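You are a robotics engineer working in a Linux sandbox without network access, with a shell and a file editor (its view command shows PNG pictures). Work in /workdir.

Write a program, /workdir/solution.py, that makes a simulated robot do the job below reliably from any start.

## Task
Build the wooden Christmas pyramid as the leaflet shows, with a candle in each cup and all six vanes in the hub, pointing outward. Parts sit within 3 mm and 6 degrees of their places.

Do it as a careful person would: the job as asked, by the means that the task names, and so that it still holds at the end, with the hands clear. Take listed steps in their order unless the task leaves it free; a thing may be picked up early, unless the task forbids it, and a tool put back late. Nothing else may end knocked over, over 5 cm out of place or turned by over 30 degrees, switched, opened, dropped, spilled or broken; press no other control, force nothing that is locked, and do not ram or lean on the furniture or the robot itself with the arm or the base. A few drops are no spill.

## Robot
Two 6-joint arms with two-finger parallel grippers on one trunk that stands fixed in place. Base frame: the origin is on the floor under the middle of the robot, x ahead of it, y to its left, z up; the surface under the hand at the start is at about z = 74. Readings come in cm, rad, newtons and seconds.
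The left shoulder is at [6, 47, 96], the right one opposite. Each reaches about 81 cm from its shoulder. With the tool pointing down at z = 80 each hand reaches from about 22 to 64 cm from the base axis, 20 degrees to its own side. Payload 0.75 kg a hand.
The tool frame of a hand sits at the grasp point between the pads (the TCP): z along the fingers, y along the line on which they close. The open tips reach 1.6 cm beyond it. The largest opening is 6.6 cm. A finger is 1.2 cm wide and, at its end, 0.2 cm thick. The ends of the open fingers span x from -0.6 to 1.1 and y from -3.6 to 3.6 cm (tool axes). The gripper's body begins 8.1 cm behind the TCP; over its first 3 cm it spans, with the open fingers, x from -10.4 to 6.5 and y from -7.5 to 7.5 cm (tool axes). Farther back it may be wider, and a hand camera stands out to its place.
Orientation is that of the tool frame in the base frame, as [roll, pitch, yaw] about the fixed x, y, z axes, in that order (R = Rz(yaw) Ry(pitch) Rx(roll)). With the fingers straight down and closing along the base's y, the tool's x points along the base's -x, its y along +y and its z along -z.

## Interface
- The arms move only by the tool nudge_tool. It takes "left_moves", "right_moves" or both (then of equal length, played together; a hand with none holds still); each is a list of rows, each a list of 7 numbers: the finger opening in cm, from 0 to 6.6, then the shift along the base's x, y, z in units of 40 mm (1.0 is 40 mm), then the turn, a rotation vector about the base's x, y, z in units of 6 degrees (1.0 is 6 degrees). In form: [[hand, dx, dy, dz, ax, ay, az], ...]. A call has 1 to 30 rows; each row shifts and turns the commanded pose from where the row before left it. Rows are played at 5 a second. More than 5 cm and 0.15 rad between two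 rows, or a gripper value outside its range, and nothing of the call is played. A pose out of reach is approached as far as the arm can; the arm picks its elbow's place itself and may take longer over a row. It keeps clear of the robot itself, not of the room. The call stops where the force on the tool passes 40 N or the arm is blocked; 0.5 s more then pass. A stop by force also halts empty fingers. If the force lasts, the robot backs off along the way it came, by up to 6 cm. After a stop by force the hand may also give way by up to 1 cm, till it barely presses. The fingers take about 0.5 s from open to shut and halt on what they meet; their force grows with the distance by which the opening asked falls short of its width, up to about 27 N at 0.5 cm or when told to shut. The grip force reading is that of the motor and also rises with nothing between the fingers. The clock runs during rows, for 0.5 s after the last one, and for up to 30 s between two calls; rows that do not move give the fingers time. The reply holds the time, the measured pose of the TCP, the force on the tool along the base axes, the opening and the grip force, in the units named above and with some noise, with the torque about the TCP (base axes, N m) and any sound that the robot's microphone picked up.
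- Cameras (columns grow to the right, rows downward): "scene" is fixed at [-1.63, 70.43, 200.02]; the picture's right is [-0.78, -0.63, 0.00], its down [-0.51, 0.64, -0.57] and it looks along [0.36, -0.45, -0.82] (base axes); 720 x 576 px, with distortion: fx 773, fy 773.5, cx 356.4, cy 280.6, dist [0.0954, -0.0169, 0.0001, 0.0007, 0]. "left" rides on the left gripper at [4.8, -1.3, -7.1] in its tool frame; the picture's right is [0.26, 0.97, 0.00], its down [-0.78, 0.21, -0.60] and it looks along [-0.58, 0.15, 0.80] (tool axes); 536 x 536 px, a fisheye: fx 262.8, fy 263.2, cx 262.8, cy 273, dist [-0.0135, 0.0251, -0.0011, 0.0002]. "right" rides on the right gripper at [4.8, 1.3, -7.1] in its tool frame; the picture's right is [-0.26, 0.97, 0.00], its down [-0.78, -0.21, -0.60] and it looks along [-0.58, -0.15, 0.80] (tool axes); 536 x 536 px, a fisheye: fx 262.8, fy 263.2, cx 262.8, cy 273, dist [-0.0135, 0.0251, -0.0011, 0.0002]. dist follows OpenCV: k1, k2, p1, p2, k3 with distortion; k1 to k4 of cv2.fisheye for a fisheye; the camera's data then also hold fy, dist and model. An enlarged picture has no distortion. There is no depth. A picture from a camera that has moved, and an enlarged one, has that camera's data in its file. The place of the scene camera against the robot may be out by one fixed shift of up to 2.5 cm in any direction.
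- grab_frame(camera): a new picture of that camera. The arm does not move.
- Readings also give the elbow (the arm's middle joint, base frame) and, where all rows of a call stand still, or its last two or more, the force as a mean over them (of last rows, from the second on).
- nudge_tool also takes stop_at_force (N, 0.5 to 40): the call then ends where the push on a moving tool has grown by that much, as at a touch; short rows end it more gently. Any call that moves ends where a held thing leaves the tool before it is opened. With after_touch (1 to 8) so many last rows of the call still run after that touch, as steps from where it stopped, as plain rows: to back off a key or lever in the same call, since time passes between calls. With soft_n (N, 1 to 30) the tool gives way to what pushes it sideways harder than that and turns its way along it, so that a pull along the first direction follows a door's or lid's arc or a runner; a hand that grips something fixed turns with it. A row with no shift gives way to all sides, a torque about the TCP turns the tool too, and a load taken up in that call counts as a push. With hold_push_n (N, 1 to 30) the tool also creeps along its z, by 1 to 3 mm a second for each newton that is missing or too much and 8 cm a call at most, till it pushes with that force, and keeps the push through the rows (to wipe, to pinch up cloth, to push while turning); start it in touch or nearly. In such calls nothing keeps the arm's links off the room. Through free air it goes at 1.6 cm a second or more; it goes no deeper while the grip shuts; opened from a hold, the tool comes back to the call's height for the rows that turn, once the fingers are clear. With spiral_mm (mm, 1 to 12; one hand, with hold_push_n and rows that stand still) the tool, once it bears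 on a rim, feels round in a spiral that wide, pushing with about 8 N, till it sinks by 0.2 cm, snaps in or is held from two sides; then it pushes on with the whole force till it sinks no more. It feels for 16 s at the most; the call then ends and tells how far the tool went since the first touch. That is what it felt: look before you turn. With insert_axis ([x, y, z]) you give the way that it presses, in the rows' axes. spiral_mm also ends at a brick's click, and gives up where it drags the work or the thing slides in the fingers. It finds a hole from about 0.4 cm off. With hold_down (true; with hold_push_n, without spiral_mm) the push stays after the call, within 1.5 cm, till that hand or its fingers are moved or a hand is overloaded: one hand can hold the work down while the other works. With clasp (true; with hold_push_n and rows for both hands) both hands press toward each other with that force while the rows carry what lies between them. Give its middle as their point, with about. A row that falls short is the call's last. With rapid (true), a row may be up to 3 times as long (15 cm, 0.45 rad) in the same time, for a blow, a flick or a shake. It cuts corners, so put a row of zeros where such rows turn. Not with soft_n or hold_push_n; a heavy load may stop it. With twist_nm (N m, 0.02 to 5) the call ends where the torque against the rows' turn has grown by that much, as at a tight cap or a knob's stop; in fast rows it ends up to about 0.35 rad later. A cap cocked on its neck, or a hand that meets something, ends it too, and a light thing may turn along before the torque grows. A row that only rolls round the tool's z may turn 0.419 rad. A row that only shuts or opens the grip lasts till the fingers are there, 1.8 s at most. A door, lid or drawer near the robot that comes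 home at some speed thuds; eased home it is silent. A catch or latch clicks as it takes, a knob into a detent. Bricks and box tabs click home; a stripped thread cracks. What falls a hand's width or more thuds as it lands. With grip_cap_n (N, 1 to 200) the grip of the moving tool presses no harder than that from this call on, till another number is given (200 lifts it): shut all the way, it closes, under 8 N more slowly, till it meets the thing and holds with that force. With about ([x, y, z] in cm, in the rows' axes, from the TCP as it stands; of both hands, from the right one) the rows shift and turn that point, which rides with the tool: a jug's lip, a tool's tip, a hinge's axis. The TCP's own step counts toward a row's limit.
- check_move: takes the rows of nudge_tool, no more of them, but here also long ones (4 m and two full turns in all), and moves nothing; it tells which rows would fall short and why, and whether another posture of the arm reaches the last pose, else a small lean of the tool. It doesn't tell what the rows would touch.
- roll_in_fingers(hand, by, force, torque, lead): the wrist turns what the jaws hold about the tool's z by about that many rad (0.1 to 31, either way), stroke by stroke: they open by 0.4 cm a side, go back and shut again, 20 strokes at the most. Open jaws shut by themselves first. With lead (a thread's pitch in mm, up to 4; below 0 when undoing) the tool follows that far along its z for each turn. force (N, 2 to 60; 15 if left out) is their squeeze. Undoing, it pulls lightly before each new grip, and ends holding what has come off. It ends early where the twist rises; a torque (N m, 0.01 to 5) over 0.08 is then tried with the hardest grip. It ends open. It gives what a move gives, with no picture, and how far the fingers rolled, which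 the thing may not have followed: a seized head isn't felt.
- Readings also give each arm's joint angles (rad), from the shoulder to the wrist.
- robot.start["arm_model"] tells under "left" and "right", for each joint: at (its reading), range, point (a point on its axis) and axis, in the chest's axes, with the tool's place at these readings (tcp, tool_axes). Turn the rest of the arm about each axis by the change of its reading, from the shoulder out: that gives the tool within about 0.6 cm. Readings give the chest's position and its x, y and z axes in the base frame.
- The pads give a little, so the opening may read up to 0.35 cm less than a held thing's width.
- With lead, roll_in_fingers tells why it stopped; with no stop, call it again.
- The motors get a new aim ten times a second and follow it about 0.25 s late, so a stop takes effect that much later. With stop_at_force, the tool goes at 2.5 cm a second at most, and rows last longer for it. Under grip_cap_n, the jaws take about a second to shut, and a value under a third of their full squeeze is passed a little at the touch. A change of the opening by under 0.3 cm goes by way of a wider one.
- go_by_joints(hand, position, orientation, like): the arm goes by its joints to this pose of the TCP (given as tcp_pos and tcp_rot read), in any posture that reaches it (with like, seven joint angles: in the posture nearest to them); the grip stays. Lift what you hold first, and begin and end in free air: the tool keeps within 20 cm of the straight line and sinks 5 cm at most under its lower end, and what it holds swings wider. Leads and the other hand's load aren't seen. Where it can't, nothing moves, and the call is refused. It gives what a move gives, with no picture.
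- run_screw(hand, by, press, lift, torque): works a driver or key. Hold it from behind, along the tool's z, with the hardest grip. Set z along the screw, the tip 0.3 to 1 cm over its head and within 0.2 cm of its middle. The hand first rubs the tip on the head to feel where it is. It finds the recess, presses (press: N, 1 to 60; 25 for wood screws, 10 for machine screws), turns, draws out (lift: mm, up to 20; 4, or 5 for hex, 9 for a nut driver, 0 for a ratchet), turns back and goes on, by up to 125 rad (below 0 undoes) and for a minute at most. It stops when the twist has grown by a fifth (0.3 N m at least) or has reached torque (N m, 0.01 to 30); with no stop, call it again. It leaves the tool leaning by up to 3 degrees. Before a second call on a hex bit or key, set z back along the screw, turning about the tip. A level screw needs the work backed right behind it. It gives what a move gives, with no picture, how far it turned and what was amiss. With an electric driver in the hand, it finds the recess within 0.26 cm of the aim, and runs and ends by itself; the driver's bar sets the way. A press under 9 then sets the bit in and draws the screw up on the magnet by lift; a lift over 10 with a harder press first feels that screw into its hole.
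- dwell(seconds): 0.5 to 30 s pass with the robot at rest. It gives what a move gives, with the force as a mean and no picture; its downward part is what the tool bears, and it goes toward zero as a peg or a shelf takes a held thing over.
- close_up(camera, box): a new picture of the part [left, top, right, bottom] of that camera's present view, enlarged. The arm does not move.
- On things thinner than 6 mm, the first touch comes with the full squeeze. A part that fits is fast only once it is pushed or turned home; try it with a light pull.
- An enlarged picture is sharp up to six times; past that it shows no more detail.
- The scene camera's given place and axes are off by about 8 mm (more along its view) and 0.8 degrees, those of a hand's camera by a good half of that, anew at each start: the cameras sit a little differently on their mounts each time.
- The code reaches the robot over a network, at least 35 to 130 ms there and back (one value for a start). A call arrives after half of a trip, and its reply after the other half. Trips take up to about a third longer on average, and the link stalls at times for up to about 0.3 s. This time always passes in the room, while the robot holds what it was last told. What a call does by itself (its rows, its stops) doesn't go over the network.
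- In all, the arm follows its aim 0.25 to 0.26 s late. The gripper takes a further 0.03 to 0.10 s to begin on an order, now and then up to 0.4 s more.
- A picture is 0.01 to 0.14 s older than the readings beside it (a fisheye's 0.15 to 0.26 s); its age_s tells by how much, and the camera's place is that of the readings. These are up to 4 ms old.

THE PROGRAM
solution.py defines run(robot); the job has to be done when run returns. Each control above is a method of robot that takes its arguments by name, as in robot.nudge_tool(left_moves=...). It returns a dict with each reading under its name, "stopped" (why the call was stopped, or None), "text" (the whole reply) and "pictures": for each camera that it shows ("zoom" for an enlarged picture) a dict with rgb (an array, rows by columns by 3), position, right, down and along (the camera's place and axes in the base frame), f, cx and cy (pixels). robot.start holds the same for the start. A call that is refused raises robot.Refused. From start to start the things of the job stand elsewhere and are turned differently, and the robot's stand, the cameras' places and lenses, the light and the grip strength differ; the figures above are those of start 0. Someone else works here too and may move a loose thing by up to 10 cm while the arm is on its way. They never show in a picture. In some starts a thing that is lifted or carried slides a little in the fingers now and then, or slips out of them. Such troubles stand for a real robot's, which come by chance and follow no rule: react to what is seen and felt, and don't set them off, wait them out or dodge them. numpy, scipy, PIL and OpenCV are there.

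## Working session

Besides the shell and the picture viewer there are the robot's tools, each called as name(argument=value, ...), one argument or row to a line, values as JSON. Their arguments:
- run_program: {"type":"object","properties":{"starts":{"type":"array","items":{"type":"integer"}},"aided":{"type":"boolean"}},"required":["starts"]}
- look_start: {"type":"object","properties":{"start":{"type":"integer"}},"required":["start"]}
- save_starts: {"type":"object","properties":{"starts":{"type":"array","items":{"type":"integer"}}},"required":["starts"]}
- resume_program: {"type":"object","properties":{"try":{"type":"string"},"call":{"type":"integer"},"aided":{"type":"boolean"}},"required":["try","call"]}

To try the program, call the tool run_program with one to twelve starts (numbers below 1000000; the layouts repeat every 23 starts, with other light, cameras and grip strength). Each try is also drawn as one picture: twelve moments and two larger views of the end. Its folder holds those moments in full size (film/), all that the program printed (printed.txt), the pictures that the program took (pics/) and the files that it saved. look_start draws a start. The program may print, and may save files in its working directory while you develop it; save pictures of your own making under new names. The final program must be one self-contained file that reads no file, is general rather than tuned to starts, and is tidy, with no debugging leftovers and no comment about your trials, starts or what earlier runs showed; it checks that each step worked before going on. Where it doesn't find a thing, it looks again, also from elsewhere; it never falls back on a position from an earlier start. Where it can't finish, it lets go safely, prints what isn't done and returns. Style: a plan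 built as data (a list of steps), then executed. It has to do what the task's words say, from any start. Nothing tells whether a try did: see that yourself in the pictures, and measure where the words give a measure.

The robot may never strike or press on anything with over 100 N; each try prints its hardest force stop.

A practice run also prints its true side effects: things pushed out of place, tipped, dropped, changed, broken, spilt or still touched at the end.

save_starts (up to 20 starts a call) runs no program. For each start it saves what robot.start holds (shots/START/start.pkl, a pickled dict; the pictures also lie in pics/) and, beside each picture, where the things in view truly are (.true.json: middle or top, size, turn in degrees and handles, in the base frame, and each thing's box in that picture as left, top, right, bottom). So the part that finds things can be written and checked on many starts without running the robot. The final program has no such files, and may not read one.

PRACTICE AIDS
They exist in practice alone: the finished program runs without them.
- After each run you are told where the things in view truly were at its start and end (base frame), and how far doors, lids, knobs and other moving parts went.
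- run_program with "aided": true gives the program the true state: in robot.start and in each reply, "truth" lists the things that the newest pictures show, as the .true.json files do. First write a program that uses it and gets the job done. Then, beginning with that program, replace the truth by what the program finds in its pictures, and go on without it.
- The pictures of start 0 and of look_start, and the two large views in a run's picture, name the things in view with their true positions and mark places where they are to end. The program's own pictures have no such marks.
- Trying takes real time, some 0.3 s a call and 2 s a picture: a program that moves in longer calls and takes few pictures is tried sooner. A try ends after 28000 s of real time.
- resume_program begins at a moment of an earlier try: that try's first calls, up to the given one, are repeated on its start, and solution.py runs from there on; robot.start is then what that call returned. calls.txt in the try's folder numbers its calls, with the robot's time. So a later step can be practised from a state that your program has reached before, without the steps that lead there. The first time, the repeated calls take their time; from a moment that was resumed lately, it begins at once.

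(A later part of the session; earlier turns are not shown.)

```bash
cd /workdir; cat src/55_arm.py src/60_cell.py src/65_route.py src/70_search.py
```

```text
# ---------------------------------------------------------------- driving an arm

class Setback(Exception):
    """A step did not work out; it may be tried again."""


class Arm:
    """One arm: the errors of its readings, and moves that make up for its sag and friction."""

    PLAY = np.array([4.2, 12.3, 7.5, 1.7, 1.3, 3.6]) * 1e-3
    GIVE = np.array([8.0, 2.8, 3.1, 15.0, 14.0, 30.0]) * 1e-3
    WOBBLE = spread(0.06, 0.002)

    def __init__(self, cell, hand):
        self.cell, self.hand, self.parent = cell, hand, None
        self.errors = np.zeros(19)
        self.offsets, self.bending, self.footing, self.wobble = np.split(self.errors, [6, 10, 13])
        deviations = np.r_[0.02, 0.02, 0.02, 0.03, 0.03, 0.045, 0.002, 0.003, 0.01, 0.01, 0.3, 0.3, 0.4]
        cell.belief.add(self, block_diag(np.diag(deviations ** 2), self.WOBBLE))
        self.camera = Frame(cell.belief, self, MOUNTS[hand], spread([0.28, 0.28, 0.55], 0.006))
        self.lens = View(cell.robot.start["pictures"][hand])
        self.q, self.opening = None, WIDE
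        self.read(cell.robot.start)
        self.aim = forward(hand, self.q - self.GIVE * gravity(hand, self.q))

    def read(self, reply):
        hand = self.hand
        q = np.delete(reply[hand + "_joint angles"], 2)
        told = pose(Rotation.from_euler("xyz", reply[hand + "_tcp_rot"]).as_matrix(), reply[hand + "_tcp_pos"])
        J = jacobian(hand, q)[:3]
        q = q + J.T @ np.linalg.solve(J @ J.T + 100 * np.eye(3), told[:3, 3] - forward(hand, q)[:3, 3])
        if self.q is not None:
            keep = np.exp(-max(norm(q - self.q) - 0.003, 0))
            self.wobble *= keep
            self.cell.belief.fade(slice(self.slots.stop - 6, self.slots.stop), keep, (1 - keep ** 2) * self.WOBBLE)
        self.q, self.load, self.width = q, gravity(hand, q), reply[hand + "_gripper_width"]
        self.correct(0)

    def correct(self, step):
        self.errors += step
        bent = self.q + self.offsets + np.r_[0, self.bending, 0] * self.load
        T, self.pivots, self.axes = chain(self.hand, bent)
        self.T = shifted(T, self.footing) @ twist(self.wobble)

    def rates(self):
        screws = np.vstack([np.cross(self.pivots + self.footing, self.axes).T, self.axes.T])
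        return np.hstack([screws, (screws * self.load)[:, 1:5], np.eye(6, 3), adjoint(self.T)])

    def readings_for(self, T):
        """The joint readings at which the tool truly has this pose."""
        q = joints_for(self.hand, shifted(T @ inverse(twist(self.wobble)), -self.footing)) - self.offsets
        return q - np.r_[0, self.bending, 0] * gravity(self.hand, q)

    @property
    def held(self):
        return next((thing for thing in self.cell.kit if thing.parent is self), None)

    @property
    def partner(self):
        return self.cell.arms[OTHER[self.hand]]

    @property
    def bodies(self):
        return arm_bodies(self.hand, self.T, self.width)

    def send(self, aims, **options):
        """Play commanded poses as rows; tell why the robot stopped, if it did."""
        rows, last = [], self.aim
        for aim in aims:
            shift, spin = gap(last, aim)
            count = int(max(norm(shift) / 4.8, norm(spin) / 0.145)) + 1
            row = [float(v) for v in (self.opening, *shift / count / 4, *spin / count / (6 * DEG))]
            rows += [row] * count
            last = aim
        for first in range(0, len(rows), 30):
            reply = self.cell.call("nudge_tool", **{self.hand + "_moves": rows[first:first + 30]}, **options)
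            if reply["stopped"]:
                self.aim = forward(self.hand, self.q)
                return reply["stopped"]
        self.aim = last
        return None

    def follow(self, poses, free=True):
        """Go through true tool poses. In free air, what is left over corrects the next move."""
        aims, last, lead = [], self.q, np.zeros(6)
        for T in poses:
            q = self.readings_for(T)
            lead = np.clip(lead + (q - last) / 0.001, -1, 1)
            command = q + lead * self.PLAY - self.GIVE * gravity(self.hand, q)
            aims.append(forward(self.hand, command))
            last = q
        stopped = self.send(aims + aims[-1:])
        if stopped:
            raise Setback(f"the {self.hand} arm stopped: {stopped}")
        if free:
            miss = last - self.q
            self.aim = forward(self.hand, command - (0.5 + 0.45 * ramp(np.abs(miss), 0.004, 0.012)) * miss)

    def glide(self, T, pace=1.0, free=True):
        """A straight move, at so many cm a row."""
        shift, spin = gap(self.T, T)
        count = int(max(norm(shift), 25 * norm(spin)) / pace) + 1
        self.follow([blend(self.T, T, k / count) for k in range(1, count + 1)], free)

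    def miss(self, T, point=PINCH):
        return place(T, point) - place(self.T, point)

    def settle(self, T, within):
        """Correct until the fingertips are that near their place."""
        for _ in range(6):
            if norm(self.miss(T) * [1, 1, 0.5]) < within and norm(gap(self.T, T)[1]) < 0.02:
                break
            self.glide(T)

    def jaws(self, opening):
        self.opening = float(np.clip(opening, 0, WIDE))
        if self.send([self.aim] * 3):
            self.send([self.aim] * 3)


# ---------------------------------------------------------------- the robot with what it knows of the table

GOOD_FIT = 0.42


class Cell:
    def __init__(self, robot):
        self.robot, self.reply = robot, robot.start
        self.belief, self.table = Belief(), None
        self.kit = [Thing(self.belief, kind) for kind in KIT]
        self.arms = {hand: Arm(self, hand) for hand in SIDE}

    def call(self, name, **arguments):
        reply = getattr(self.robot, name)(**arguments)
        if "left_tcp_pos" in reply:
            self.reply = reply
            self.recall(reply)
        return reply

    def recall(self, reply):
        for arm in self.arms.values():
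            arm.read(reply)

    @property
    def things(self):
        """The things whose places are known."""
        return [thing for thing in self.kit if all(under.found for under in thing.stack)]

    def all(self, kind):
        return [thing for thing in self.things if thing.kind == kind]

    def bodies(self, without=()):
        return [thing.body for thing in self.things if thing not in without]

    def inland(self, points):
        """How far points lie inside the table's edge."""
        return -(points[..., :2] @ self.table[:, :2].T + self.table[:, 2]).max(-1)

    def picture(self, arm, points=None):
        """The wide view of a hand's camera, or a close-up that takes in the points."""
        self.call("dwell", seconds=0.5)
        if points is None:
            view = View(self.call("grab_frame", camera=arm.hand)["pictures"][arm.hand])
        else:
            pixels = arm.lens.project(unplace(arm.camera.T, points))
            low, high = np.clip([pixels.min(0), pixels.max(0)], 50, arm.lens.size - 50)
            half = np.clip((high - low).max() / 2 + 12, 45, 190)
            middle = np.clip((low + high) / 2, 40 + half, arm.lens.size - 40 - half)
            box = [int(v) for v in (*(middle - half), *(middle + half))]
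            view = View(self.call("close_up", camera=arm.hand, box=box)["pictures"]["zoom"])
        view.arm, view.readings = arm, {key: value for key, value in self.reply.items() if key != "pictures"}
        self.situate(view)
        return view

    def situate(self, view):
        """Give the view its camera's place and the parts of the robot that may show in it."""
        arm = view.arm
        view.T, view.robot = arm.camera.T, finger_bodies(arm.T, arm.width) + arm.partner.bodies

    def measure(self, node, shape, view, blockers, jolts=()):
        """Fit a shape that rides on the node and, if it fits well, correct the estimate.

        Jolts are nodes with the covariance of a sudden shift, which is believed only if it fits clearly better.
        """
        self.situate(view)
        rates = self.belief.rates(node, view.arm.camera)
        ray = unplace(node.T, view.T[:3, 3]) - shape.middle
        before = rates @ self.belief.cov @ rates.T + spread(0.008 + 0.0004 * norm(ray), 0.015 / shape.radius)
        before[:3, :3] += np.outer(ray, ray) * 0.003 ** 2
        found = fit(shape, node.T, before, [view], blockers)
        if found and found.quality < 0.72 and found.seen > 0.25 and jolts:
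            wider = before + sum(rates[:, link.slots] @ cov @ rates[:, link.slots].T for link, cov in jolts)
            other = fit(shape, node.T, wider, [view], blockers)
            if other and other.quality > max(found.quality + 0.1, 0.55) and other.seen > 0.25:
                for link, cov in jolts:
                    self.belief.fade(link.slots, 1, cov)
                found, before = other, wider
        if found and found.quality > GOOD_FIT and found.seen > 0.12:
            self.belief.correct(rates, before, found.cov, found.change)
        return found

    def track(self, thing, view, jolt=0.0):
        """How well the view shows the thing near its place, from 0 to 1; None if it can't tell."""
        jolts = [(under, jolt ** 2 * under.upset()) for under in thing.stack if jolt]
        found = self.measure(thing, thing.shape, view, self.bodies([thing]), jolts)
        return found.quality if found and found.seen > (0.12 if found.quality > GOOD_FIT else 0.3) else None

    def scan(self, view):
        """Track everything in a wide view; give the things in whose places it shows the bare table."""
        gone, mask = [], view.uncovered(view.robot)
        for thing in self.things:
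            mark, skin = self.track(thing, view), thing.shape.skin
            if mark is not None and mark < GOOD_FIT and not thing.grip:
                blue, seen = view.votes(place(thing.T, skin[:, :3] - 0.12 * skin[:, 3:6]), BLUE, mask)
                if blue.sum() > 0.3 * seen.sum() + 5:
                    gone.append(thing)
        return gone


# ---------------------------------------------------------------- ways through free air

class Space:
    """The room that the things, the table and the rest of the robot leave to one arm and its load."""

    def __init__(self, arm, without=(), partner=True):
        self.hand = arm.hand
        self.obstacles = [thing.body for thing in arm.cell.kit if thing not in (arm.held, *without)]
        self.obstacles += arm.partner.bodies if partner else []

    def room(self, T, opening, load=None, limit=5.0):
        movers = arm_bodies(self.hand, T, opening)[:-1] + ([(load[0], T @ load[1])] if load else [])
        corners = np.vstack([place(at, shape.corners) for shape, at in movers])
        limit = min(limit, corners[:, 2].min() - TABLE, (corners[:, ::2] - BEAM_CORNER).max(1).min())
        return clearance(movers, self.obstacles, limit)


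def apart(A, B):
    return norm(A[:3, 3] - B[:3, 3]) + 11 * norm(A[:3, :3] - B[:3, :3])


def swing(hand, a, b, step):
    """Tool poses about a step apart, as the joints turn evenly from a to b."""
    coarse = [forward(hand, q) for q in np.linspace(a, b, 5)]
    count = int(sum(map(apart, coarse, coarse[1:])) / step) + 1
    return [forward(hand, q) for q in np.linspace(a, b, count + 1)[1:]]


def find_route(arm, goal):
    """Postures between which the arm can swing freely to the goal, or None."""
    hand, space, held = arm.hand, Space(arm), arm.held
    load, width = held and (held.shape, held.local), max(arm.width, arm.opening)
    ends = [(T, space.room(T, width, load)) for T in (arm.T, goal)]

    def passable(a, b):
        poses, k = swing(hand, a, b, 1.0), 0
        while k < len(poses):
            room = space.room(poses[k], width, load, 7.0)
            need = min(2.5, *(min(0.7 * r, r - 0.1) + 0.12 * norm(poses[k][:3, 3] - T[:3, 3]) for T, r in ends))
            if room < need:
                return False
            k += max(1, int(room - need + 1))
        return True

    trees = [[[joints_for(hand, T)]] for T, _ in ends]
    if passable(trees[0][0][0], trees[1][0][0]):
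        return trees[0][0] + trees[1][0]
    for attempt in range(160):
        mine, theirs = trees[attempt % 2], trees[1 - attempt % 2]
        branch = mine[-1] if attempt < 16 else mine[RANDOM.integers(len(mine))]
        T = forward(hand, branch[-1])
        q = joints_for(hand, shifted(T, 4 * Z - 2.5 * T[:3, 2] * (attempt % 4 < 2)))
        if attempt >= 16:
            towards = (q, PARK, theirs[-1][-1])[RANDOM.integers(3)]
            q = branch[-1] + RANDOM.uniform(0.1, 1) * (towards - branch[-1] + RANDOM.normal(0, 0.2, 6))
        q = np.clip(q, LOW, HIGH)
        if passable(branch[-1], q):
            mine.append(branch + [q])
            for other in sorted(theirs, key=lambda path: norm(path[-1] - q))[:2]:
                if passable(q, other[-1]):
                    return (mine[-1] + other[::-1])[::-1 if attempt % 2 else 1]
    return None


def travel(arm, goal):
    """Go to the goal through free air."""
    route = find_route(arm, goal)
    if route is None:
        raise Setback(f"no free way for the {arm.hand} arm")
    poses = [T for a, b in zip(route, route[1:]) for T in swing(arm.hand, a, b, 0.5)]
    rows, k = [], 0
    while k < len(poses):
        rows.append(poses[k])
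        k += int(min(6 if arm.held else 8, 1.7 * np.sqrt(min(k + 1, len(poses) - k))))
    if rows:
        arm.follow(rows + poses[-1:])


def park(arm):
    goal = forward(arm.hand, PARK)
    if apart(arm.T, goal) > 5:
        travel(arm, goal)


# ---------------------------------------------------------------- finding things

def on_table(shape, T, choice=None):
    """The resting pose nearest to T, of the first so many."""
    rest = min(shape.rests[:choice], key=lambda rest: abs(place(rest, shape.middle)[2] - place(T, shape.middle)[2])
               + 3 * (abs(rest[2, 2] - T[2, 2]) if shape.round else norm(rest[2, :3] - T[2, :3])))
    M = T[:3, :3] @ rest[:3, :3].T
    if shape.round and abs(rest[2, 2]) < 0.99:
        M = np.outer(T[:3, 2], rest[:3, 2])
    rest = pose(about_z(np.arctan2(M[1, 0] - M[0, 1], M[0, 0] + M[1, 1]))) @ rest
    return shifted(rest, (place(T, shape.middle) - place(rest, shape.middle)) * [1, 1, 0])


def lookalikes(shape, T):
    """Poses with much the same outline: a vane may be rolled about its length."""
    rolls = np.arange(4 if shape is SHAPES["vane"] else 1) * 90 * DEG
    return [T @ BLADE @ pose(turn(X * roll)) @ inverse(BLADE) for roll in rolls]


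class Search:
    """Looks in a set of views for things that the known ones do not explain."""

    CORNER, CELL, COUNTS = np.array([14, -84, TABLE]), 0.4, np.array([230, 420, 70])

    def __init__(self, views, known):
        self.views, self.known, self.grids = views, known, {}
        self.masks = [view.uncovered(known + view.robot) for view in views]
        self.floor = self.CORNER + np.stack(np.meshgrid(range(92), range(168), 0, indexing="ij"), -1)[:, :, 0]

    def votes(self, points, colour):
        """How many views show the colour at each point, and how many see the point at all."""
        return sum(np.array(view.votes(points, colour, mask), np.float32) for view, mask in zip(self.views, self.masks))

    def filled(self, points, colour):
        """From 0 to 1: how surely there is something of this colour at each point."""
        if colour not in self.grids:
            self.grids[colour] = np.full(self.COUNTS.prod(), -1, np.int8)
        grid = self.grids[colour]
        cells = np.moveaxis(((points - self.CORNER) / self.CELL).astype(int), -1, 0)
        cells = np.ravel_multi_index(tuple(cells), self.COUNTS, mode="clip")
        new = np.unique(cells[grid[cells] < 0])
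        yes, every = self.votes(self.CORNER + (np.c_[np.unravel_index(new, self.COUNTS)] + 0.5) * self.CELL, colour)
        grid[new] = 100 * (yes + 0.1) / (3 * every - 2 * yes + 0.5)
        return grid[cells] / 100 * (points[..., 2] > TABLE - 0.3)

    def table_outline(self):
        yes, every = self.votes(self.floor, BLUE)
        blue = cv2.morphologyEx((yes > 0.5 * every).astype(np.uint8), cv2.MORPH_OPEN, np.ones((2, 2)))
        labels = cv2.connectedComponents(cv2.dilate(blue, np.ones((3, 3))))[1] * blue
        top = labels == np.bincount(labels[labels > 0], minlength=1).argmax()
        return ConvexHull(self.floor[top][:, :2]).equations

    def scores(self, shape, R, p):
        """For a stack of poses: how well the shape is filled and the air beside it empty."""
        skin = shape.skin[np.random.default_rng(0).permutation(len(shape.skin))]
        kinds = skin[:, 6] * 2 + (np.abs(skin[:, 5]) > 0.7)
        skin = np.vstack([skin[kinds == kind][:40] for kind in np.unique(kinds)])
        total = 0
        for colour in np.unique(skin[:, 6]).astype(int):
            points, normals = np.split(skin[skin[:, 6] == colour, :6], 2, axis=1)
            air = points + (0.7 + shape.radius / 25) * normals
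            inner, outer = (np.swapaxes(R @ v.T, 1, 2) + p[:, None] for v in (points - 0.12 * normals, air))
            weights = (shape.distances(air) > 0.4) * (1.01 - (R[:, 2] @ normals.T) ** 2)
            total = total + self.filled(inner, colour).mean(1) - 2 * (inner[..., 2] < TABLE - 0.3).mean(1)
            total = total - 0.7 * (self.filled(outer, colour) * weights).sum(1) / weights.sum(1)
        return total

    def guesses(self, shape, seeds, tilt):
        """Poses that score well, best first, from random trials that lean by about tilt."""
        def jolt(count, size):
            return Rotation.from_rotvec(RANDOM.normal(0, 1, (count, 3)) * size).as_matrix()

        def distinct(R, middles, scores, count):
            order = np.argsort(-scores)
            keys, kept = np.c_[middles[:, :2] / 3, R[:, :, 2] if shape.round else R[:, :, 0]], []
            while len(order) and len(kept) < count:
                kept.append(order[0])
                order = order[norm(keys[order] - keys[order[0]], axis=1) > 1]
            return kept

        def judged(R, middles):
            return self.scores(shape, R, middles - R @ shape.middle) - 0.1 * tilt * (middles[:, 2] - level)

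        count = int(np.clip(30 * len(seeds), 1500, 5000))
        rests = np.array(shape.rests)
        rests = rests[RANDOM.integers(len(rests), size=count)]
        R = jolt(count, [tilt, tilt, 0]) @ jolt(count, 9 * Z) @ rests[:, :3, :3]
        hits = shape.skin[RANDOM.integers(len(shape.skin), size=count), :3]
        middles = seeds[RANDOM.integers(len(seeds), size=count)] + (R @ (shape.middle - hits)[..., None])[..., 0]
        middles[:, 2] = rests[:, 2, :3] @ shape.middle + rests[:, 2, 3] + RANDOM.uniform(0, 4 * tilt, count)
        level = middles[:, 2].mean()
        best = distinct(R, middles, judged(R, middles), 40)
        R, middles = R[best], middles[best]
        for size in np.geomspace(1, 0.15, 16 if tilt else 8):
            size = size * (np.arange(20 * len(R)) % 20 > 0)[:, None] * [1, 1, 1]
            R = jolt(len(size), size * [tilt / 2, tilt / 2, 0.3]) @ R.repeat(20, 0)
            middles = middles.repeat(20, 0) + RANDOM.normal(0, size * [1, 1, tilt] * (0.4 + shape.radius / 12))
            scores = judged(R, middles)
            best = scores.reshape(-1, 20).argmax(1) + np.arange(0, len(R), 20)
            R, middles, scores = R[best], middles[best], scores[best]
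        return [pose(R[k], middles[k] - R[k] @ shape.middle) for k in distinct(R, middles, scores, 7) if scores[k] > 0.1]

    def check(self, shape, T, tilt, nested=0.3):
        """Fit the edges in the best views; give a mark from 0 to 1 and the pose."""
        def worth(pair):
            view, mask = pair
            pixels = view.project(unplace(view.T, place(T, shape.cloud)))
            u, v = pixels[view.holds(pixels)].astype(int).T
            return -mask[v, u].sum() / norm(view.T[:3, 3] - T[:3, 3])

        views = [view for view, _ in sorted(zip(self.views, self.masks), key=worth)[:4]]
        size = 0.3 + shape.radius / 40
        cov = spread([size, size, 0.05 + 0.7 * tilt], [0.008 + 0.3 * tilt] * 2 + [0.7 / shape.radius], T[:3, :3])
        about = adjoint(pose(p=shape.middle))
        found = fit(shape, T, about @ cov @ about.T, views, self.known)
        if found is None or found.seen < 0.25:
            return 0, T
        body = [(shape, found.T)]
        overlap = -min(clearance(body, self.known, 0) + nested, headroom(body) + 0.3, 0)
        blue, every = self.votes(place(found.T, shape.skin[:, :3] - 0.12 * shape.skin[:, 3:6]), BLUE)
        return found.quality - 0.5 * overlap - 2 * max(blue.sum() / (every.sum() + 1) - 0.03, 0), found.T

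    def find(self, shape, allowed, likely=()):
        """The best mark and pose for a thing of this shape over the allowed part of the table."""
        def best():
            return max(found, key=lambda pair: pair[0])

        found = [(0, None)]
        for T in likely:
            for tilt in (0, 0.4) if self.scores(shape, T[None, :3, :3], T[None, :3, 3])[0] > 0.05 else ():
                mark, twin = self.check(shape, T, tilt, 3)
                found.append((mark - 0.25 * tilt, twin))
        spots = self.floor[allowed(self.floor)]
        spots = np.vstack([spots + 0.9 * Z, spots + [0.5, 0.5, 2.0], spots + [0.5, 0, 3.5]])
        seeds = spots[self.filled(spots, shape.colour) > 0.45]
        for tilt, enough in ((0, 0.7), (0.6, 0.7), (0, 0.6), (0.6, 0.6), (0, 0.5), (0.6, 0.5)) if len(seeds) else ():
            tilt *= shape.portable
            for T in self.guesses(shape, seeds, tilt) if best()[0] < enough else ():
                for twin in lookalikes(shape, T) if best()[0] < 0.7 else ():
                    mark, twin = self.check(shape, twin if tilt else on_table(shape, twin), tilt)
                    found.append((mark - 0.08 * tilt, twin))
        return best()
```

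```bash
cd /workdir; cat src/72_survey.py src/74_grips.py src/76_transfer.py src/78_look.py
```

```text
STATIONS = [(34, 14, 103, -15, 0), (46, 12, 105, -45, 15), (50, 30, 104, -25, 10),
            (50, 48, 104, -10, 5), (36, 54, 103, 15, -5), (33, 34, 102, -60, 0)]
FOUND = 0.45


def station(hand, x, y, z, yaw, lean):
    R = about_z(-SIDE[hand] * yaw * DEG) @ about_y(np.pi - lean * DEG)
    return pose(R, [x, -SIDE[hand] * y, z])


def overview(arm, stray=0.0):
    """Wide views from above one arm's half of the table."""
    park(arm.partner)
    views = []
    for numbers in STATIONS:
        T = station(arm.hand, *(numbers + stray * RANDOM.uniform(-1, 1, 5) * [6, 7, 0, 40, 10]))
        if slack(joints_for(arm.hand, T)) > 0 and find_route(arm, T):
            travel(arm, T)
            views.append(arm.cell.picture(arm))
    return views


def revisit(cell, views, measure=lambda view: None):
    """Measure in earlier views, then place their cameras by all that is known."""
    for action in (measure, cell.situate):
        for view in views:
            cell.recall(view.readings)
            action(view)
    cell.recall(cell.reply)


def usual_places(cell, kind):
    """The free holes in the block in which parts of this kind come, and their free seats."""
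    block, holes = HOMES.get(kind, (None, []))
    seats = [Seat(thing, hole, None) for thing in cell.all(block) for hole in holes]
    if any(thing.handled and thing.kind == kind for thing in cell.kit):
        seats += free_seats(cell, next(step for step in PLAN if step.part == kind))
    return [seat for seat in seats if all(norm(seat.T[:3, 3] - thing.T[:3, 3]) > 1 for thing in cell.all(kind))]


def discover(cell, thing, views, near=None, least=FOUND):
    """Look for a thing in the views and, if it is there, note its place."""
    def allowed(points):
        return (cell.inland(points) > 0) & (near is None or norm((points - near)[..., :2], axis=-1) < 22)

    seats, count = usual_places(cell, thing.kind), len(SLOTS) if thing.kind == "hub" else 2
    likely = [seat.T @ T for seat in seats for T in (SYMMETRIES["hub"][:4] if thing.kind == "hub" else [np.eye(4)])]
    mark, T = Search(views, cell.bodies()).find(thing.shape, allowed, likely)
    if mark > least:
        if any(other.parent is thing for other in cell.kit):
            T = min((T @ pose(about_z(2 * np.pi * k / count)) for k in range(count)), key=lambda T: apart(T, thing.T))
        thing.lay(T, 0.4)
        for seat in seats:
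            if seat.holds(thing, 0.8, 15):
                thing.put(seat.host, T if seat.mouths else seat.T, [0.1, 0.1, 0.2 if seat.mouths else 0.05], 0.03, seat.T)
                thing.seat = seat if seat.mouths else None
        thing.found, thing.origin = True, thing.T
        revisit(cell, views, lambda view: cell.track(thing, view))


def take_stock(cell, views, near=None):
    """Strike off the things that have gone from their places, and look for all that are missing."""
    gone = []
    revisit(cell, views, lambda view: gone.extend(cell.scan(view)))
    for thing in gone:
        thing.found = gone.count(thing) < 2
    for thing in cell.kit:
        if not thing.found:
            discover(cell, thing, views, near)


def find_base(cell, views):
    """Find the base in a single view, then bring all views into agreement on it."""
    cell.table = Search(views, []).table_outline()
    base, best = cell.kit[0], (0, None)
    for view in sorted(views, key=lambda view: abs(view.T[1, 3]))[:6]:
        if best[0] < 0.65:
            found = Search([view], []).find(base.shape, lambda points: cell.inland(points) > 0)
            best = max(best, found, key=lambda pair: pair[0])
    if best[0] > FOUND:
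        base.lay(best[1], 2.0)
        base.found, base.origin = True, base.T
        views.sort(key=lambda view: norm(view.T[:3, 3] - base.middle))
        revisit(cell, views, lambda view: cell.track(base, view))
        cell.table = Search(views, cell.bodies()).table_outline()
    return base.found


def survey(cell):
    """Learn where the cameras sit, how the readings err and where everything lies."""
    views = []
    for arm in cell.arms.values():
        arm.glide(shifted(arm.T, Z * max(0.5, 103 - arm.T[2, 3])), 2)
    for stray in (0, 1, 1):
        fresh = []
        for arm in cell.arms.values():
            own = overview(arm, stray)
            for shape, T in finger_bodies(np.eye(4), WIDE):
                finger = Frame(cell.belief, arm, T, spread(0.03, 0.004))
                revisit(cell, own, lambda view: cell.measure(finger, shape, view, []))
            fresh += own
        views = fresh + views[:6]
        if cell.things or find_base(cell, views):
            take_stock(cell, views)
        if all(thing.found for thing in cell.kit if thing.shape.portable or thing.kind == "base"):
            break


# ---------------------------------------------------------------- grips

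Grip = namedtuple("Grip", "T skew slant width gape cost seating")
STANDOFF = 4.5


def fan(point, closing, along, tilts, width, cost=0.0, seating=0.0, skew=0 * X, gape=None, slant=0 * X):
    """Grips at one point of a part: the tool's pose in the part's axes, tilted about the closing line.

    On the table the jaws may come at the part turned by a skew (degrees), so that closing turns it into line,
    and may set it down turned further by a slant, from which it rolls to rest.
    """
    grips = []
    for tilt in tilts:
        z = turn(closing * tilt * DEG) @ along
        for y in (closing, -closing):
            R = np.c_[np.cross(y, z), y, z]
            T, *turned = (pose(turn(v * DEG) @ R, point) @ pose(p=-PINCH) for v in (0 * X, skew, skew + slant))
            grips.append(Grip(T, *inverse(T) @ turned, width, gape or width + 1.6, cost + (tilt / 110) ** 2, seating))
    return grips


def make_grips():
    _, across, face = BLADE[:3, :3].T
    vane = fan([0.2, 0, 1.0], Y, -Z, range(-10, 51, 10), 1.2, slant=35 * X)
    vane += fan([0.2, 0, 1.0], Y, -Z, (-30, -20), 1.2, 0, np.inf, slant=35 * X)
    bar = fan([2.5, 0, 0.85], Y, -Z, range(0, 73, 12), 2.6) + fan([5, 0, 0.85], Y, -Z, range(36, 73, 12), 2.6, 1)
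    for way in (-1, 1):
        bar += fan([3.2, 0, 0.6], Z, way * Y, range(-40, 41, 20), 1.2, 1)
        for skew, gape in ((25, 5.2), (46, WIDE)):
            bar += fan([1, 0, 0.85], Y, -Z, range(30, 71, 20), 2.6, skew / 15, np.inf, way * skew * Z, gape)
        vane += fan(place(BLADE, [6.6, 0.7 * way, 0]), -way * face, -way * across, range(-40, 81, 20), 0.26, 0, np.inf)
    vane += fan(place(BLADE, [6.7, 0, 0]), across, -face, range(-40, 41, 20), 4.1, 1, np.inf, slant=25 * X)
    vane += fan(place(BLADE, [3.6, 0, 0.05]), across, face, range(-30, 31, 15), 2.45, 1, np.inf, slant=-70 * X)
    for skew in (22, 44, 62):
        vane += fan(place(BLADE, [6.6, -0.7, 0]), face, across, range(-40, 41, 20), 0.26, (skew / 40) ** 2, np.inf,
                    -skew * X, 2.2 + skew / 35)
    return dict(
        base=fan(3.15 * Z, Y, -Z, range(0, 61, 20), 2.1),
        candle=fan(5.4 * Z, Y, -Z, range(0, 91, 10), 1.4),
        spindle=fan(17.5 * Z, Y, -Z, range(0, 76, 15), 1.0) + fan(12.5 * Z, Y, -Z, range(45, 91, 15), 1.0),
        fir=fan(6.55 * Z, Y, -Z, range(30, 91, 10), 2.6) + fan(4.55 * Z, Y, -Z, range(0, 91, 15), 3.6, 0.2),
        hub=fan(3.7 * Z, Y, -Z, range(0, 71, 14), 2.2) + fan([3.0, 0, 1.1], Z, -X, (-25, 0, 25), 2.2, 6),
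        crossbar=bar, vane=vane)


GRIPS = make_grips()
SYMMETRIES = {kind: np.array([pose(about_z(2 * np.pi * k / count)) for k in range(count)])
              for kind, count in dict(candle=24, spindle=24, fir=24, hub=24, crossbar=2, vane=1).items()}


def backed(T, distance=STANDOFF):
    return shifted(T, -distance * T[:3, 2])


def strain(hand, T, least=0.04):
    """How awkward tool poses are for the arm; infinite where it can't take them."""
    q = joints_for(hand, T)
    spare = slack(q)
    return np.where(spare > least, 3 * ramp(spare, 0.35, 0.04) ** 2 + 0.1 * q[..., 3] ** 2 + 0.02 * q[..., 5] ** 2, np.inf)


# ---------------------------------------------------------------- from where a part is to its seat

Leg = namedtuple("Leg", "action arm grip tool taker")
LIFT = 3.5
ON_TABLE, IN_AIR = ([26, -45, TABLE], [58, 45, TABLE]), ([28, -22, 83], [50, 22, 100])


def free_spots(cell, thing, low, high, margin, count):
    """Random points in a box, if possible with that margin to the other things and to the table's edge."""
    spots = RANDOM.uniform(low, high, (20 * count, 3))
    room = np.min([shape.beyond(unplace(T, spots)) for shape, T in cell.bodies([thing])] + [cell.inland(spots)], axis=0)
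    return spots[np.argsort(-np.minimum(room, margin), kind="stable")[:count]]


class Transfer:
    """The cheapest chain of grips that takes a part to a seat, by way of the table or the other hand."""

    def __init__(self, cell, thing, seats):
        self.cell, self.thing, self.seats, self.found = cell, thing, seats, {}
        self.holds = [(arm, grip) for arm in cell.arms.values() for grip in GRIPS[thing.kind]]
        if thing.grip:
            self.holds.append((thing.parent, thing.grip._replace(T=inverse(thing.local))))
        self.spaces = {(arm, seating): Space(arm, cell.all(thing.kind) if seating and thing.kind == "vane" else [thing], False)
                       for arm in cell.arms.values() for seating in (False, True)}
        self.turns = SYMMETRIES[thing.kind]
        self.own = np.array([grip.cost + sum(1.5 for hand, T in thing.failures if hand is arm and apart(T, grip.T) < 7)
                             for arm, grip in self.holds])
        self.places = {"pick": [thing.T], "seat": [seat.T for seat in seats]}
        self.lifts = {"pick": LIFT, "lay": LIFT, "pass": 0, "seat": seats[0].mouths[0] + 1}
        self.options = {action: self.strains(action, places) for action, places in self.places.items()}
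        self.options["seat"] += [[1.5 * bool(seat.spin) + 0.5 * abs(seat.spin)] for seat in seats]
        self.costs = {"pick": self.options["pick"].min((1, 2)) + self.own,
                      "seat": self.options["seat"].min((1, 2)) + [grip.seating for _, grip in self.holds]}
        if thing.parent or apart(thing.T, on_table(thing.shape, thing.T, 1)) > 3:
            self.costs["pick"][[grip.skew.trace() < 3.99 for _, grip in self.holds]] = np.inf
        if thing.grip:
            self.costs["pick"] = np.r_[np.full(len(self.holds) - 1, np.inf), 0]
            self.found["pick", (len(self.holds) - 1,)], self.own[-1] = None, np.inf

    def tools(self, action, grip, places):
        """The tool's pose for each place and symmetry of the part."""
        extra = {"pick": grip.skew, "lay": grip.slant}.get(action, np.eye(4))
        tools = np.array(places)[:, None] @ (self.turns @ grip.T @ extra)
        if action == "lay":
            tools[..., 2, 3] -= headroom([(self.thing.shape, tools[0, 0] @ inverse(grip.T))])
        return tools

    def strains(self, action, places):
        """For each hold, place and symmetry: the worst strain at the grip, behind it and above it."""
        rows, lift = [], self.lifts[action]
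        for arm, grip in self.holds:
            tools = self.tools(action, grip, places)
            poses = [tools, tools @ pose(p=-STANDOFF * Z)] + ([pose(p=lift * Z) @ tools] if lift else [])
            rows.append(strain(arm.hand, np.array(poses)).max(0))
        return np.array(rows, np.float32)

    def add_stopovers(self):
        """Free places on the table and in the air where the grip can be changed."""
        cell, thing, shape = self.cell, self.thing, self.thing.shape
        few, rest = len(self.turns) > 2, shape.rests[0]
        radius = norm((place(rest, shape.corners) - place(rest, shape.middle))[:, :2], axis=1).max()
        rest = shifted(rest, -place(rest, shape.middle) * [1, 1, 0])
        self.places["lay"] = [pose(about_z(RANDOM.uniform(0, 2 * np.pi)), spot * [1, 1, 0]) @ rest for spot in
                              free_spots(cell, thing, *ON_TABLE, radius + 2.5, 70 if few else 200)]
        self.places["pass"] = [pose(Rotation.from_quat(RANDOM.normal(size=4)).as_matrix(), spot) @ pose(p=-shape.middle)
                               for spot in free_spots(cell, thing, *IN_AIR, radius + 3, 60 if few else 700)]
        self.options.update({action: self.strains(action, self.places[action]) for action in ("lay", "pass")})
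        self.options["again"] = self.strains("pick", self.places["lay"])
        for action, then, price in (("lay", "again", np.inf if thing.kind == "spindle" else 2.0), ("pass", "pass", 2.5)):
            giving, taking = self.options[action].min(2), self.options[then].min(2)
            self.costs[action] = np.array([(row + taking).min(1) for row in giving]) + self.own + price
        hands = np.array([arm.hand for arm, _ in self.holds])
        points = np.array([place(grip.T, [PINCH, -9 * Z]) for _, grip in self.holds])
        roomy = np.any([(norm(place(T, points) - points[:, None], axis=3) > [3, 10]).all(2) for T in self.turns], axis=0)
        self.costs["pass"][(hands == hands[:, None]) | ~roomy | [grip.skew.trace() < 3.99 for _, grip in self.holds]] = np.inf

    def squeeze(self, action, arm, grip, tool):
        """The cost of coming near other things while gripping or letting go there."""
        path, room = [(backed(tool, d), grip.gape) for d in (0, 1.5, STANDOFF)], 1.0 if self.lifts[action] else 3.0
        wanted = room
        for T, opening in path + [(shifted(tool, z * Z), grip.width) for z in np.arange(self.lifts[action], 1, -2.5)]:
            room = self.spaces[arm, action == "seat"].room(T, opening, limit=room)
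            if room < 0.08 + (wanted - 1) / 2:
                return np.inf
        return 2 * (1 - room / wanted) ** 2

    def best(self, action, hold, places, strains):
        """The cheapest of a hold's options at these places, as cost and leg."""
        (arm, grip), best = self.holds[hold], (np.inf, None)
        tools = self.tools(action, grip, places)
        for m, s in zip(*np.unravel_index(np.argsort(strains, axis=None), strains.shape)):
            if strains[m, s] < best[0] - 0.1:
                cost = strains[m, s] + self.squeeze(action, arm, grip, tools[m, s])
                if cost < best[0]:
                    best = cost, Leg(action, arm, grip, tools[m, s], self.seats[m] if action == "seat" else None)
        return best

    def examine(self, action, holds):
        """Check one link of a chain for collisions; give what that adds to its cost, and its leg."""
        first, places = self.options[action][holds[0]], self.places[action]
        if len(holds) == 1:
            cost, leg = self.best(action, holds[0], places, first)
            return cost - first.min(), leg
        second, (other, grip) = self.options["again" if action == "lay" else action][holds[1]], self.holds[holds[1]]
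        both, best = first.min(1) + second.min(1), (np.inf, None)
        for m in np.argsort(both)[:12]:
            if both[m] < best[0] - 1:
                cost, leg = self.best(action, holds[0], places[m:m + 1], first[m:m + 1])
                strains = second[m] + cost
                for s in np.flatnonzero(np.isfinite(strains)) if action == "pass" else ():
                    taker = arm_bodies(other.hand, places[m] @ self.turns[s] @ grip.T, grip.gape)
                    room = clearance(arm_bodies(leg.arm.hand, leg.tool, leg.grip.gape), taker, 2.5)
                    strains[s] += 2.5 - room if room > 1.0 else np.inf
                    if room < 0 and len(self.turns) == 1:
                        return np.inf, None
                cost, taking = self.best("pick" if action == "lay" else action, holds[1], places[m:m + 1], strains[None])
                if cost < best[0]:
                    best = cost, leg._replace(taker=taking)
        return best[0] - both.min(), best[1]

    def seating_cost(self):
        """How awkward the easiest grip is at the seat."""
        best, costs = np.inf, self.costs["seat"]
        for k in np.argsort(costs):
            if costs[k] < best - 0.1:
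                best = min(best, costs[k] + self.examine("seat", (k,))[0])
        return best

    def cheapest(self):
        """The cost and the links of the cheapest chain with two stopovers at the most."""
        totals, chains = self.costs["pick"], [[("pick", (k,))] for k in range(len(self.holds))]
        actions, best = [action for action in ("lay", "pass") if action in self.costs], (np.inf, [])
        for _ in range(3 if actions else 1):
            k = int((totals + self.costs["seat"]).argmin())
            best = min(best, (totals[k] + self.costs["seat"][k], chains[k] + [("seat", (k,))]), key=lambda v: v[0])
            if actions:
                onward = np.vstack([totals[:, None] + self.costs[action] for action in actions])
                ways, origins = np.divmod(onward.argmin(0), len(totals))
                totals = onward.min(0)
                chains = [chains[i] + [(actions[w], (int(i), k))] for k, (w, i) in enumerate(zip(ways, origins))]
        return best

    def solve(self):
        """The legs of the best chain that is free of collisions; none if there is no such chain."""
        for _ in range(600):
            cost, chain = self.cheapest()
            link = next((link for link in chain[-1:] + chain if link not in self.found), None)
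            if cost > 3.5 and "lay" not in self.costs:
                self.add_stopovers()
            elif link:
                extra, self.found[link] = self.examine(*link)
                self.costs[link[0]][link[1]] += extra
            else:
                return [self.found[link] for link in chain if self.found[link]]
        return []


# ---------------------------------------------------------------- looking at the work

class Lost(Setback):
    """A thing is not where it was."""

    def __init__(self, thing):
        super().__init__(f"the {thing.kind} is not where it was")
        self.thing = thing


SIGHT = unit([0, -0.35, 1])
TOLERANCE = (0.28, 6.0)


def viewpoints(arm, points, others=(), keep_off=(), distance=(15, 30), rise=0.4):
    """Tool poses from which the camera sees the points, across the other lines of sight; best first."""
    middle, mount, space = points.mean(0), arm.camera.local, Space(arm)
    space.obstacles += list(keep_off)
    turns = Rotation.from_quat(RANDOM.normal(size=(6000, 4))).as_matrix()
    rays, distances = turns @ mount[:3, :3] @ SIGHT, RANDOM.uniform(*distance, len(turns))
    eyes, tools = middle - rays * distances[:, None], np.tile(np.eye(4), (len(turns), 1, 1))
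    tools[:, :3, :3], tools[:, :3, 3] = turns, eyes - turns @ mount[:3, 3]
    costs = strain(arm.hand, tools) + distances / 15 + 3 * (rays[:, 2] + rise) ** 2 + 9 * (rays[:, 2] > -0.1)
    for eye in others:
        costs += 3 * (rays @ unit(middle - eye)) ** 2
    found = []
    for k in np.argsort(costs)[:150]:
        if costs[k] < (sorted(found)[2][0] if len(found) > 2 else 12) and space.room(tools[k], WIDE, limit=4) > 3.5:
            found.append((costs[k] + 6 * concealed(space.obstacles, eyes[k], points).mean(), k))
    return [tools[k] for _, k in sorted(found)[:3]]


def go_and_watch(arm, points, **options):
    """Take an empty hand to where it sees the points; tell whether there is such a place."""
    arm.opening = WIDE
    goal = next((T for T in viewpoints(arm, points, **options) if find_route(arm, T)), None)
    if goal is not None:
        travel(arm, goal)
    return goal is not None


def sight(arms, things, points=None, jolt=1.0):
    """Close-ups by these hands that bring the things' places up to date; one that is plainly gone is lost."""
    points = place(things[0].T, things[0].shape.corners) if points is None else points
    for thing in dict.fromkeys(under for thing in things for under in thing.stack):
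        thing.slacken()
    marks = {thing: [] for thing in things}
    for arm in arms:
        view = arm.cell.picture(arm, points)
        for thing in things:
            marks[thing].append(arm.cell.track(thing, view, jolt))
    for thing in things:
        told = [mark for mark in marks[thing] if mark is not None]
        if told and max(told) < GOOD_FIT:
            raise Lost(thing)


def glance(arm):
    """A wide look at whether anything has been moved."""
    gone = arm.cell.scan(arm.cell.picture(arm))
    if gone:
        raise Lost(gone[0])


def look_for(cell, thing):
    """Look for a thing from where the hands are, then round its last place, then all over the table."""
    spot, views = np.r_[thing.middle[:2], TABLE + 1], []
    free = sorted((arm for arm in cell.arms.values() if not arm.held), key=lambda arm: norm(shoulder(arm.hand) - spot))
    thing.found = False
    if not thing.shape.portable:
        discover(cell, thing, [cell.picture(arm) for arm in cell.arms.values()], spot, 0.65)
    fence = [(other.shape, shifted(other.T, 8 * way)) for other in cell.kit if thing in other.stack for way in ring(6)]
    for _ in range(0 if thing.found else 4):
        park(free[0].partner)
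        if go_and_watch(free[0], spot + 7 * ring(8), others=[view.T[:3, 3] for view in views], keep_off=fence,
                        distance=(24, 42), rise=0.85):
            views.append(cell.picture(free[0]))
    if views:
        take_stock(cell, views, spot)
    if not thing.found:
        take_stock(cell, views + [view for arm in free for view in overview(arm, 1)])
    if not thing.found:
        raise Setback(f"the {thing.kind} is nowhere to be seen")
    if thing.seat:
        confirm_seat(cell, thing)


def confirm_seat(cell, thing):
    """Check that a part sits right; if it doesn't seem to, judge it afresh from two more sides."""
    if not thing.seat.holds(thing, *TOLERANCE):
        points, eyes = place(thing.T, thing.shape.corners), []
        thing.loosen(0.2, 0.04, thing.T)
        for arm in cell.arms.values():
            park(arm.partner)
            if not arm.held and go_and_watch(arm, points, others=eyes):
                sight([arm], thing.stack[1::-1], np.vstack([points, thing.parent.middle]))
                eyes.append(arm.camera.T[:3, 3])
        if not thing.seat.holds(thing, *TOLERANCE):
            thing.seat = None
            raise Setback(f"the {thing.kind} does not sit right")


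def inspect(cell):
    """Look over the parts that nothing locks in place, from both sides."""
    groups = [cell.all("base") + cell.all("candle") + cell.all("hub"), cell.all("hub") + cell.all("vane")]
    for arm in cell.arms.values():
        park(arm.partner)
        if go_and_watch(arm, np.array([thing.middle for thing in sum(groups, [])]), distance=(30, 40), rise=0.6):
            for group in groups:
                sight([arm], group, np.vstack([place(thing.T, thing.shape.corners) for thing in group]))
    for group in groups:
        for thing in group[1:]:
            confirm_seat(cell, thing)
```

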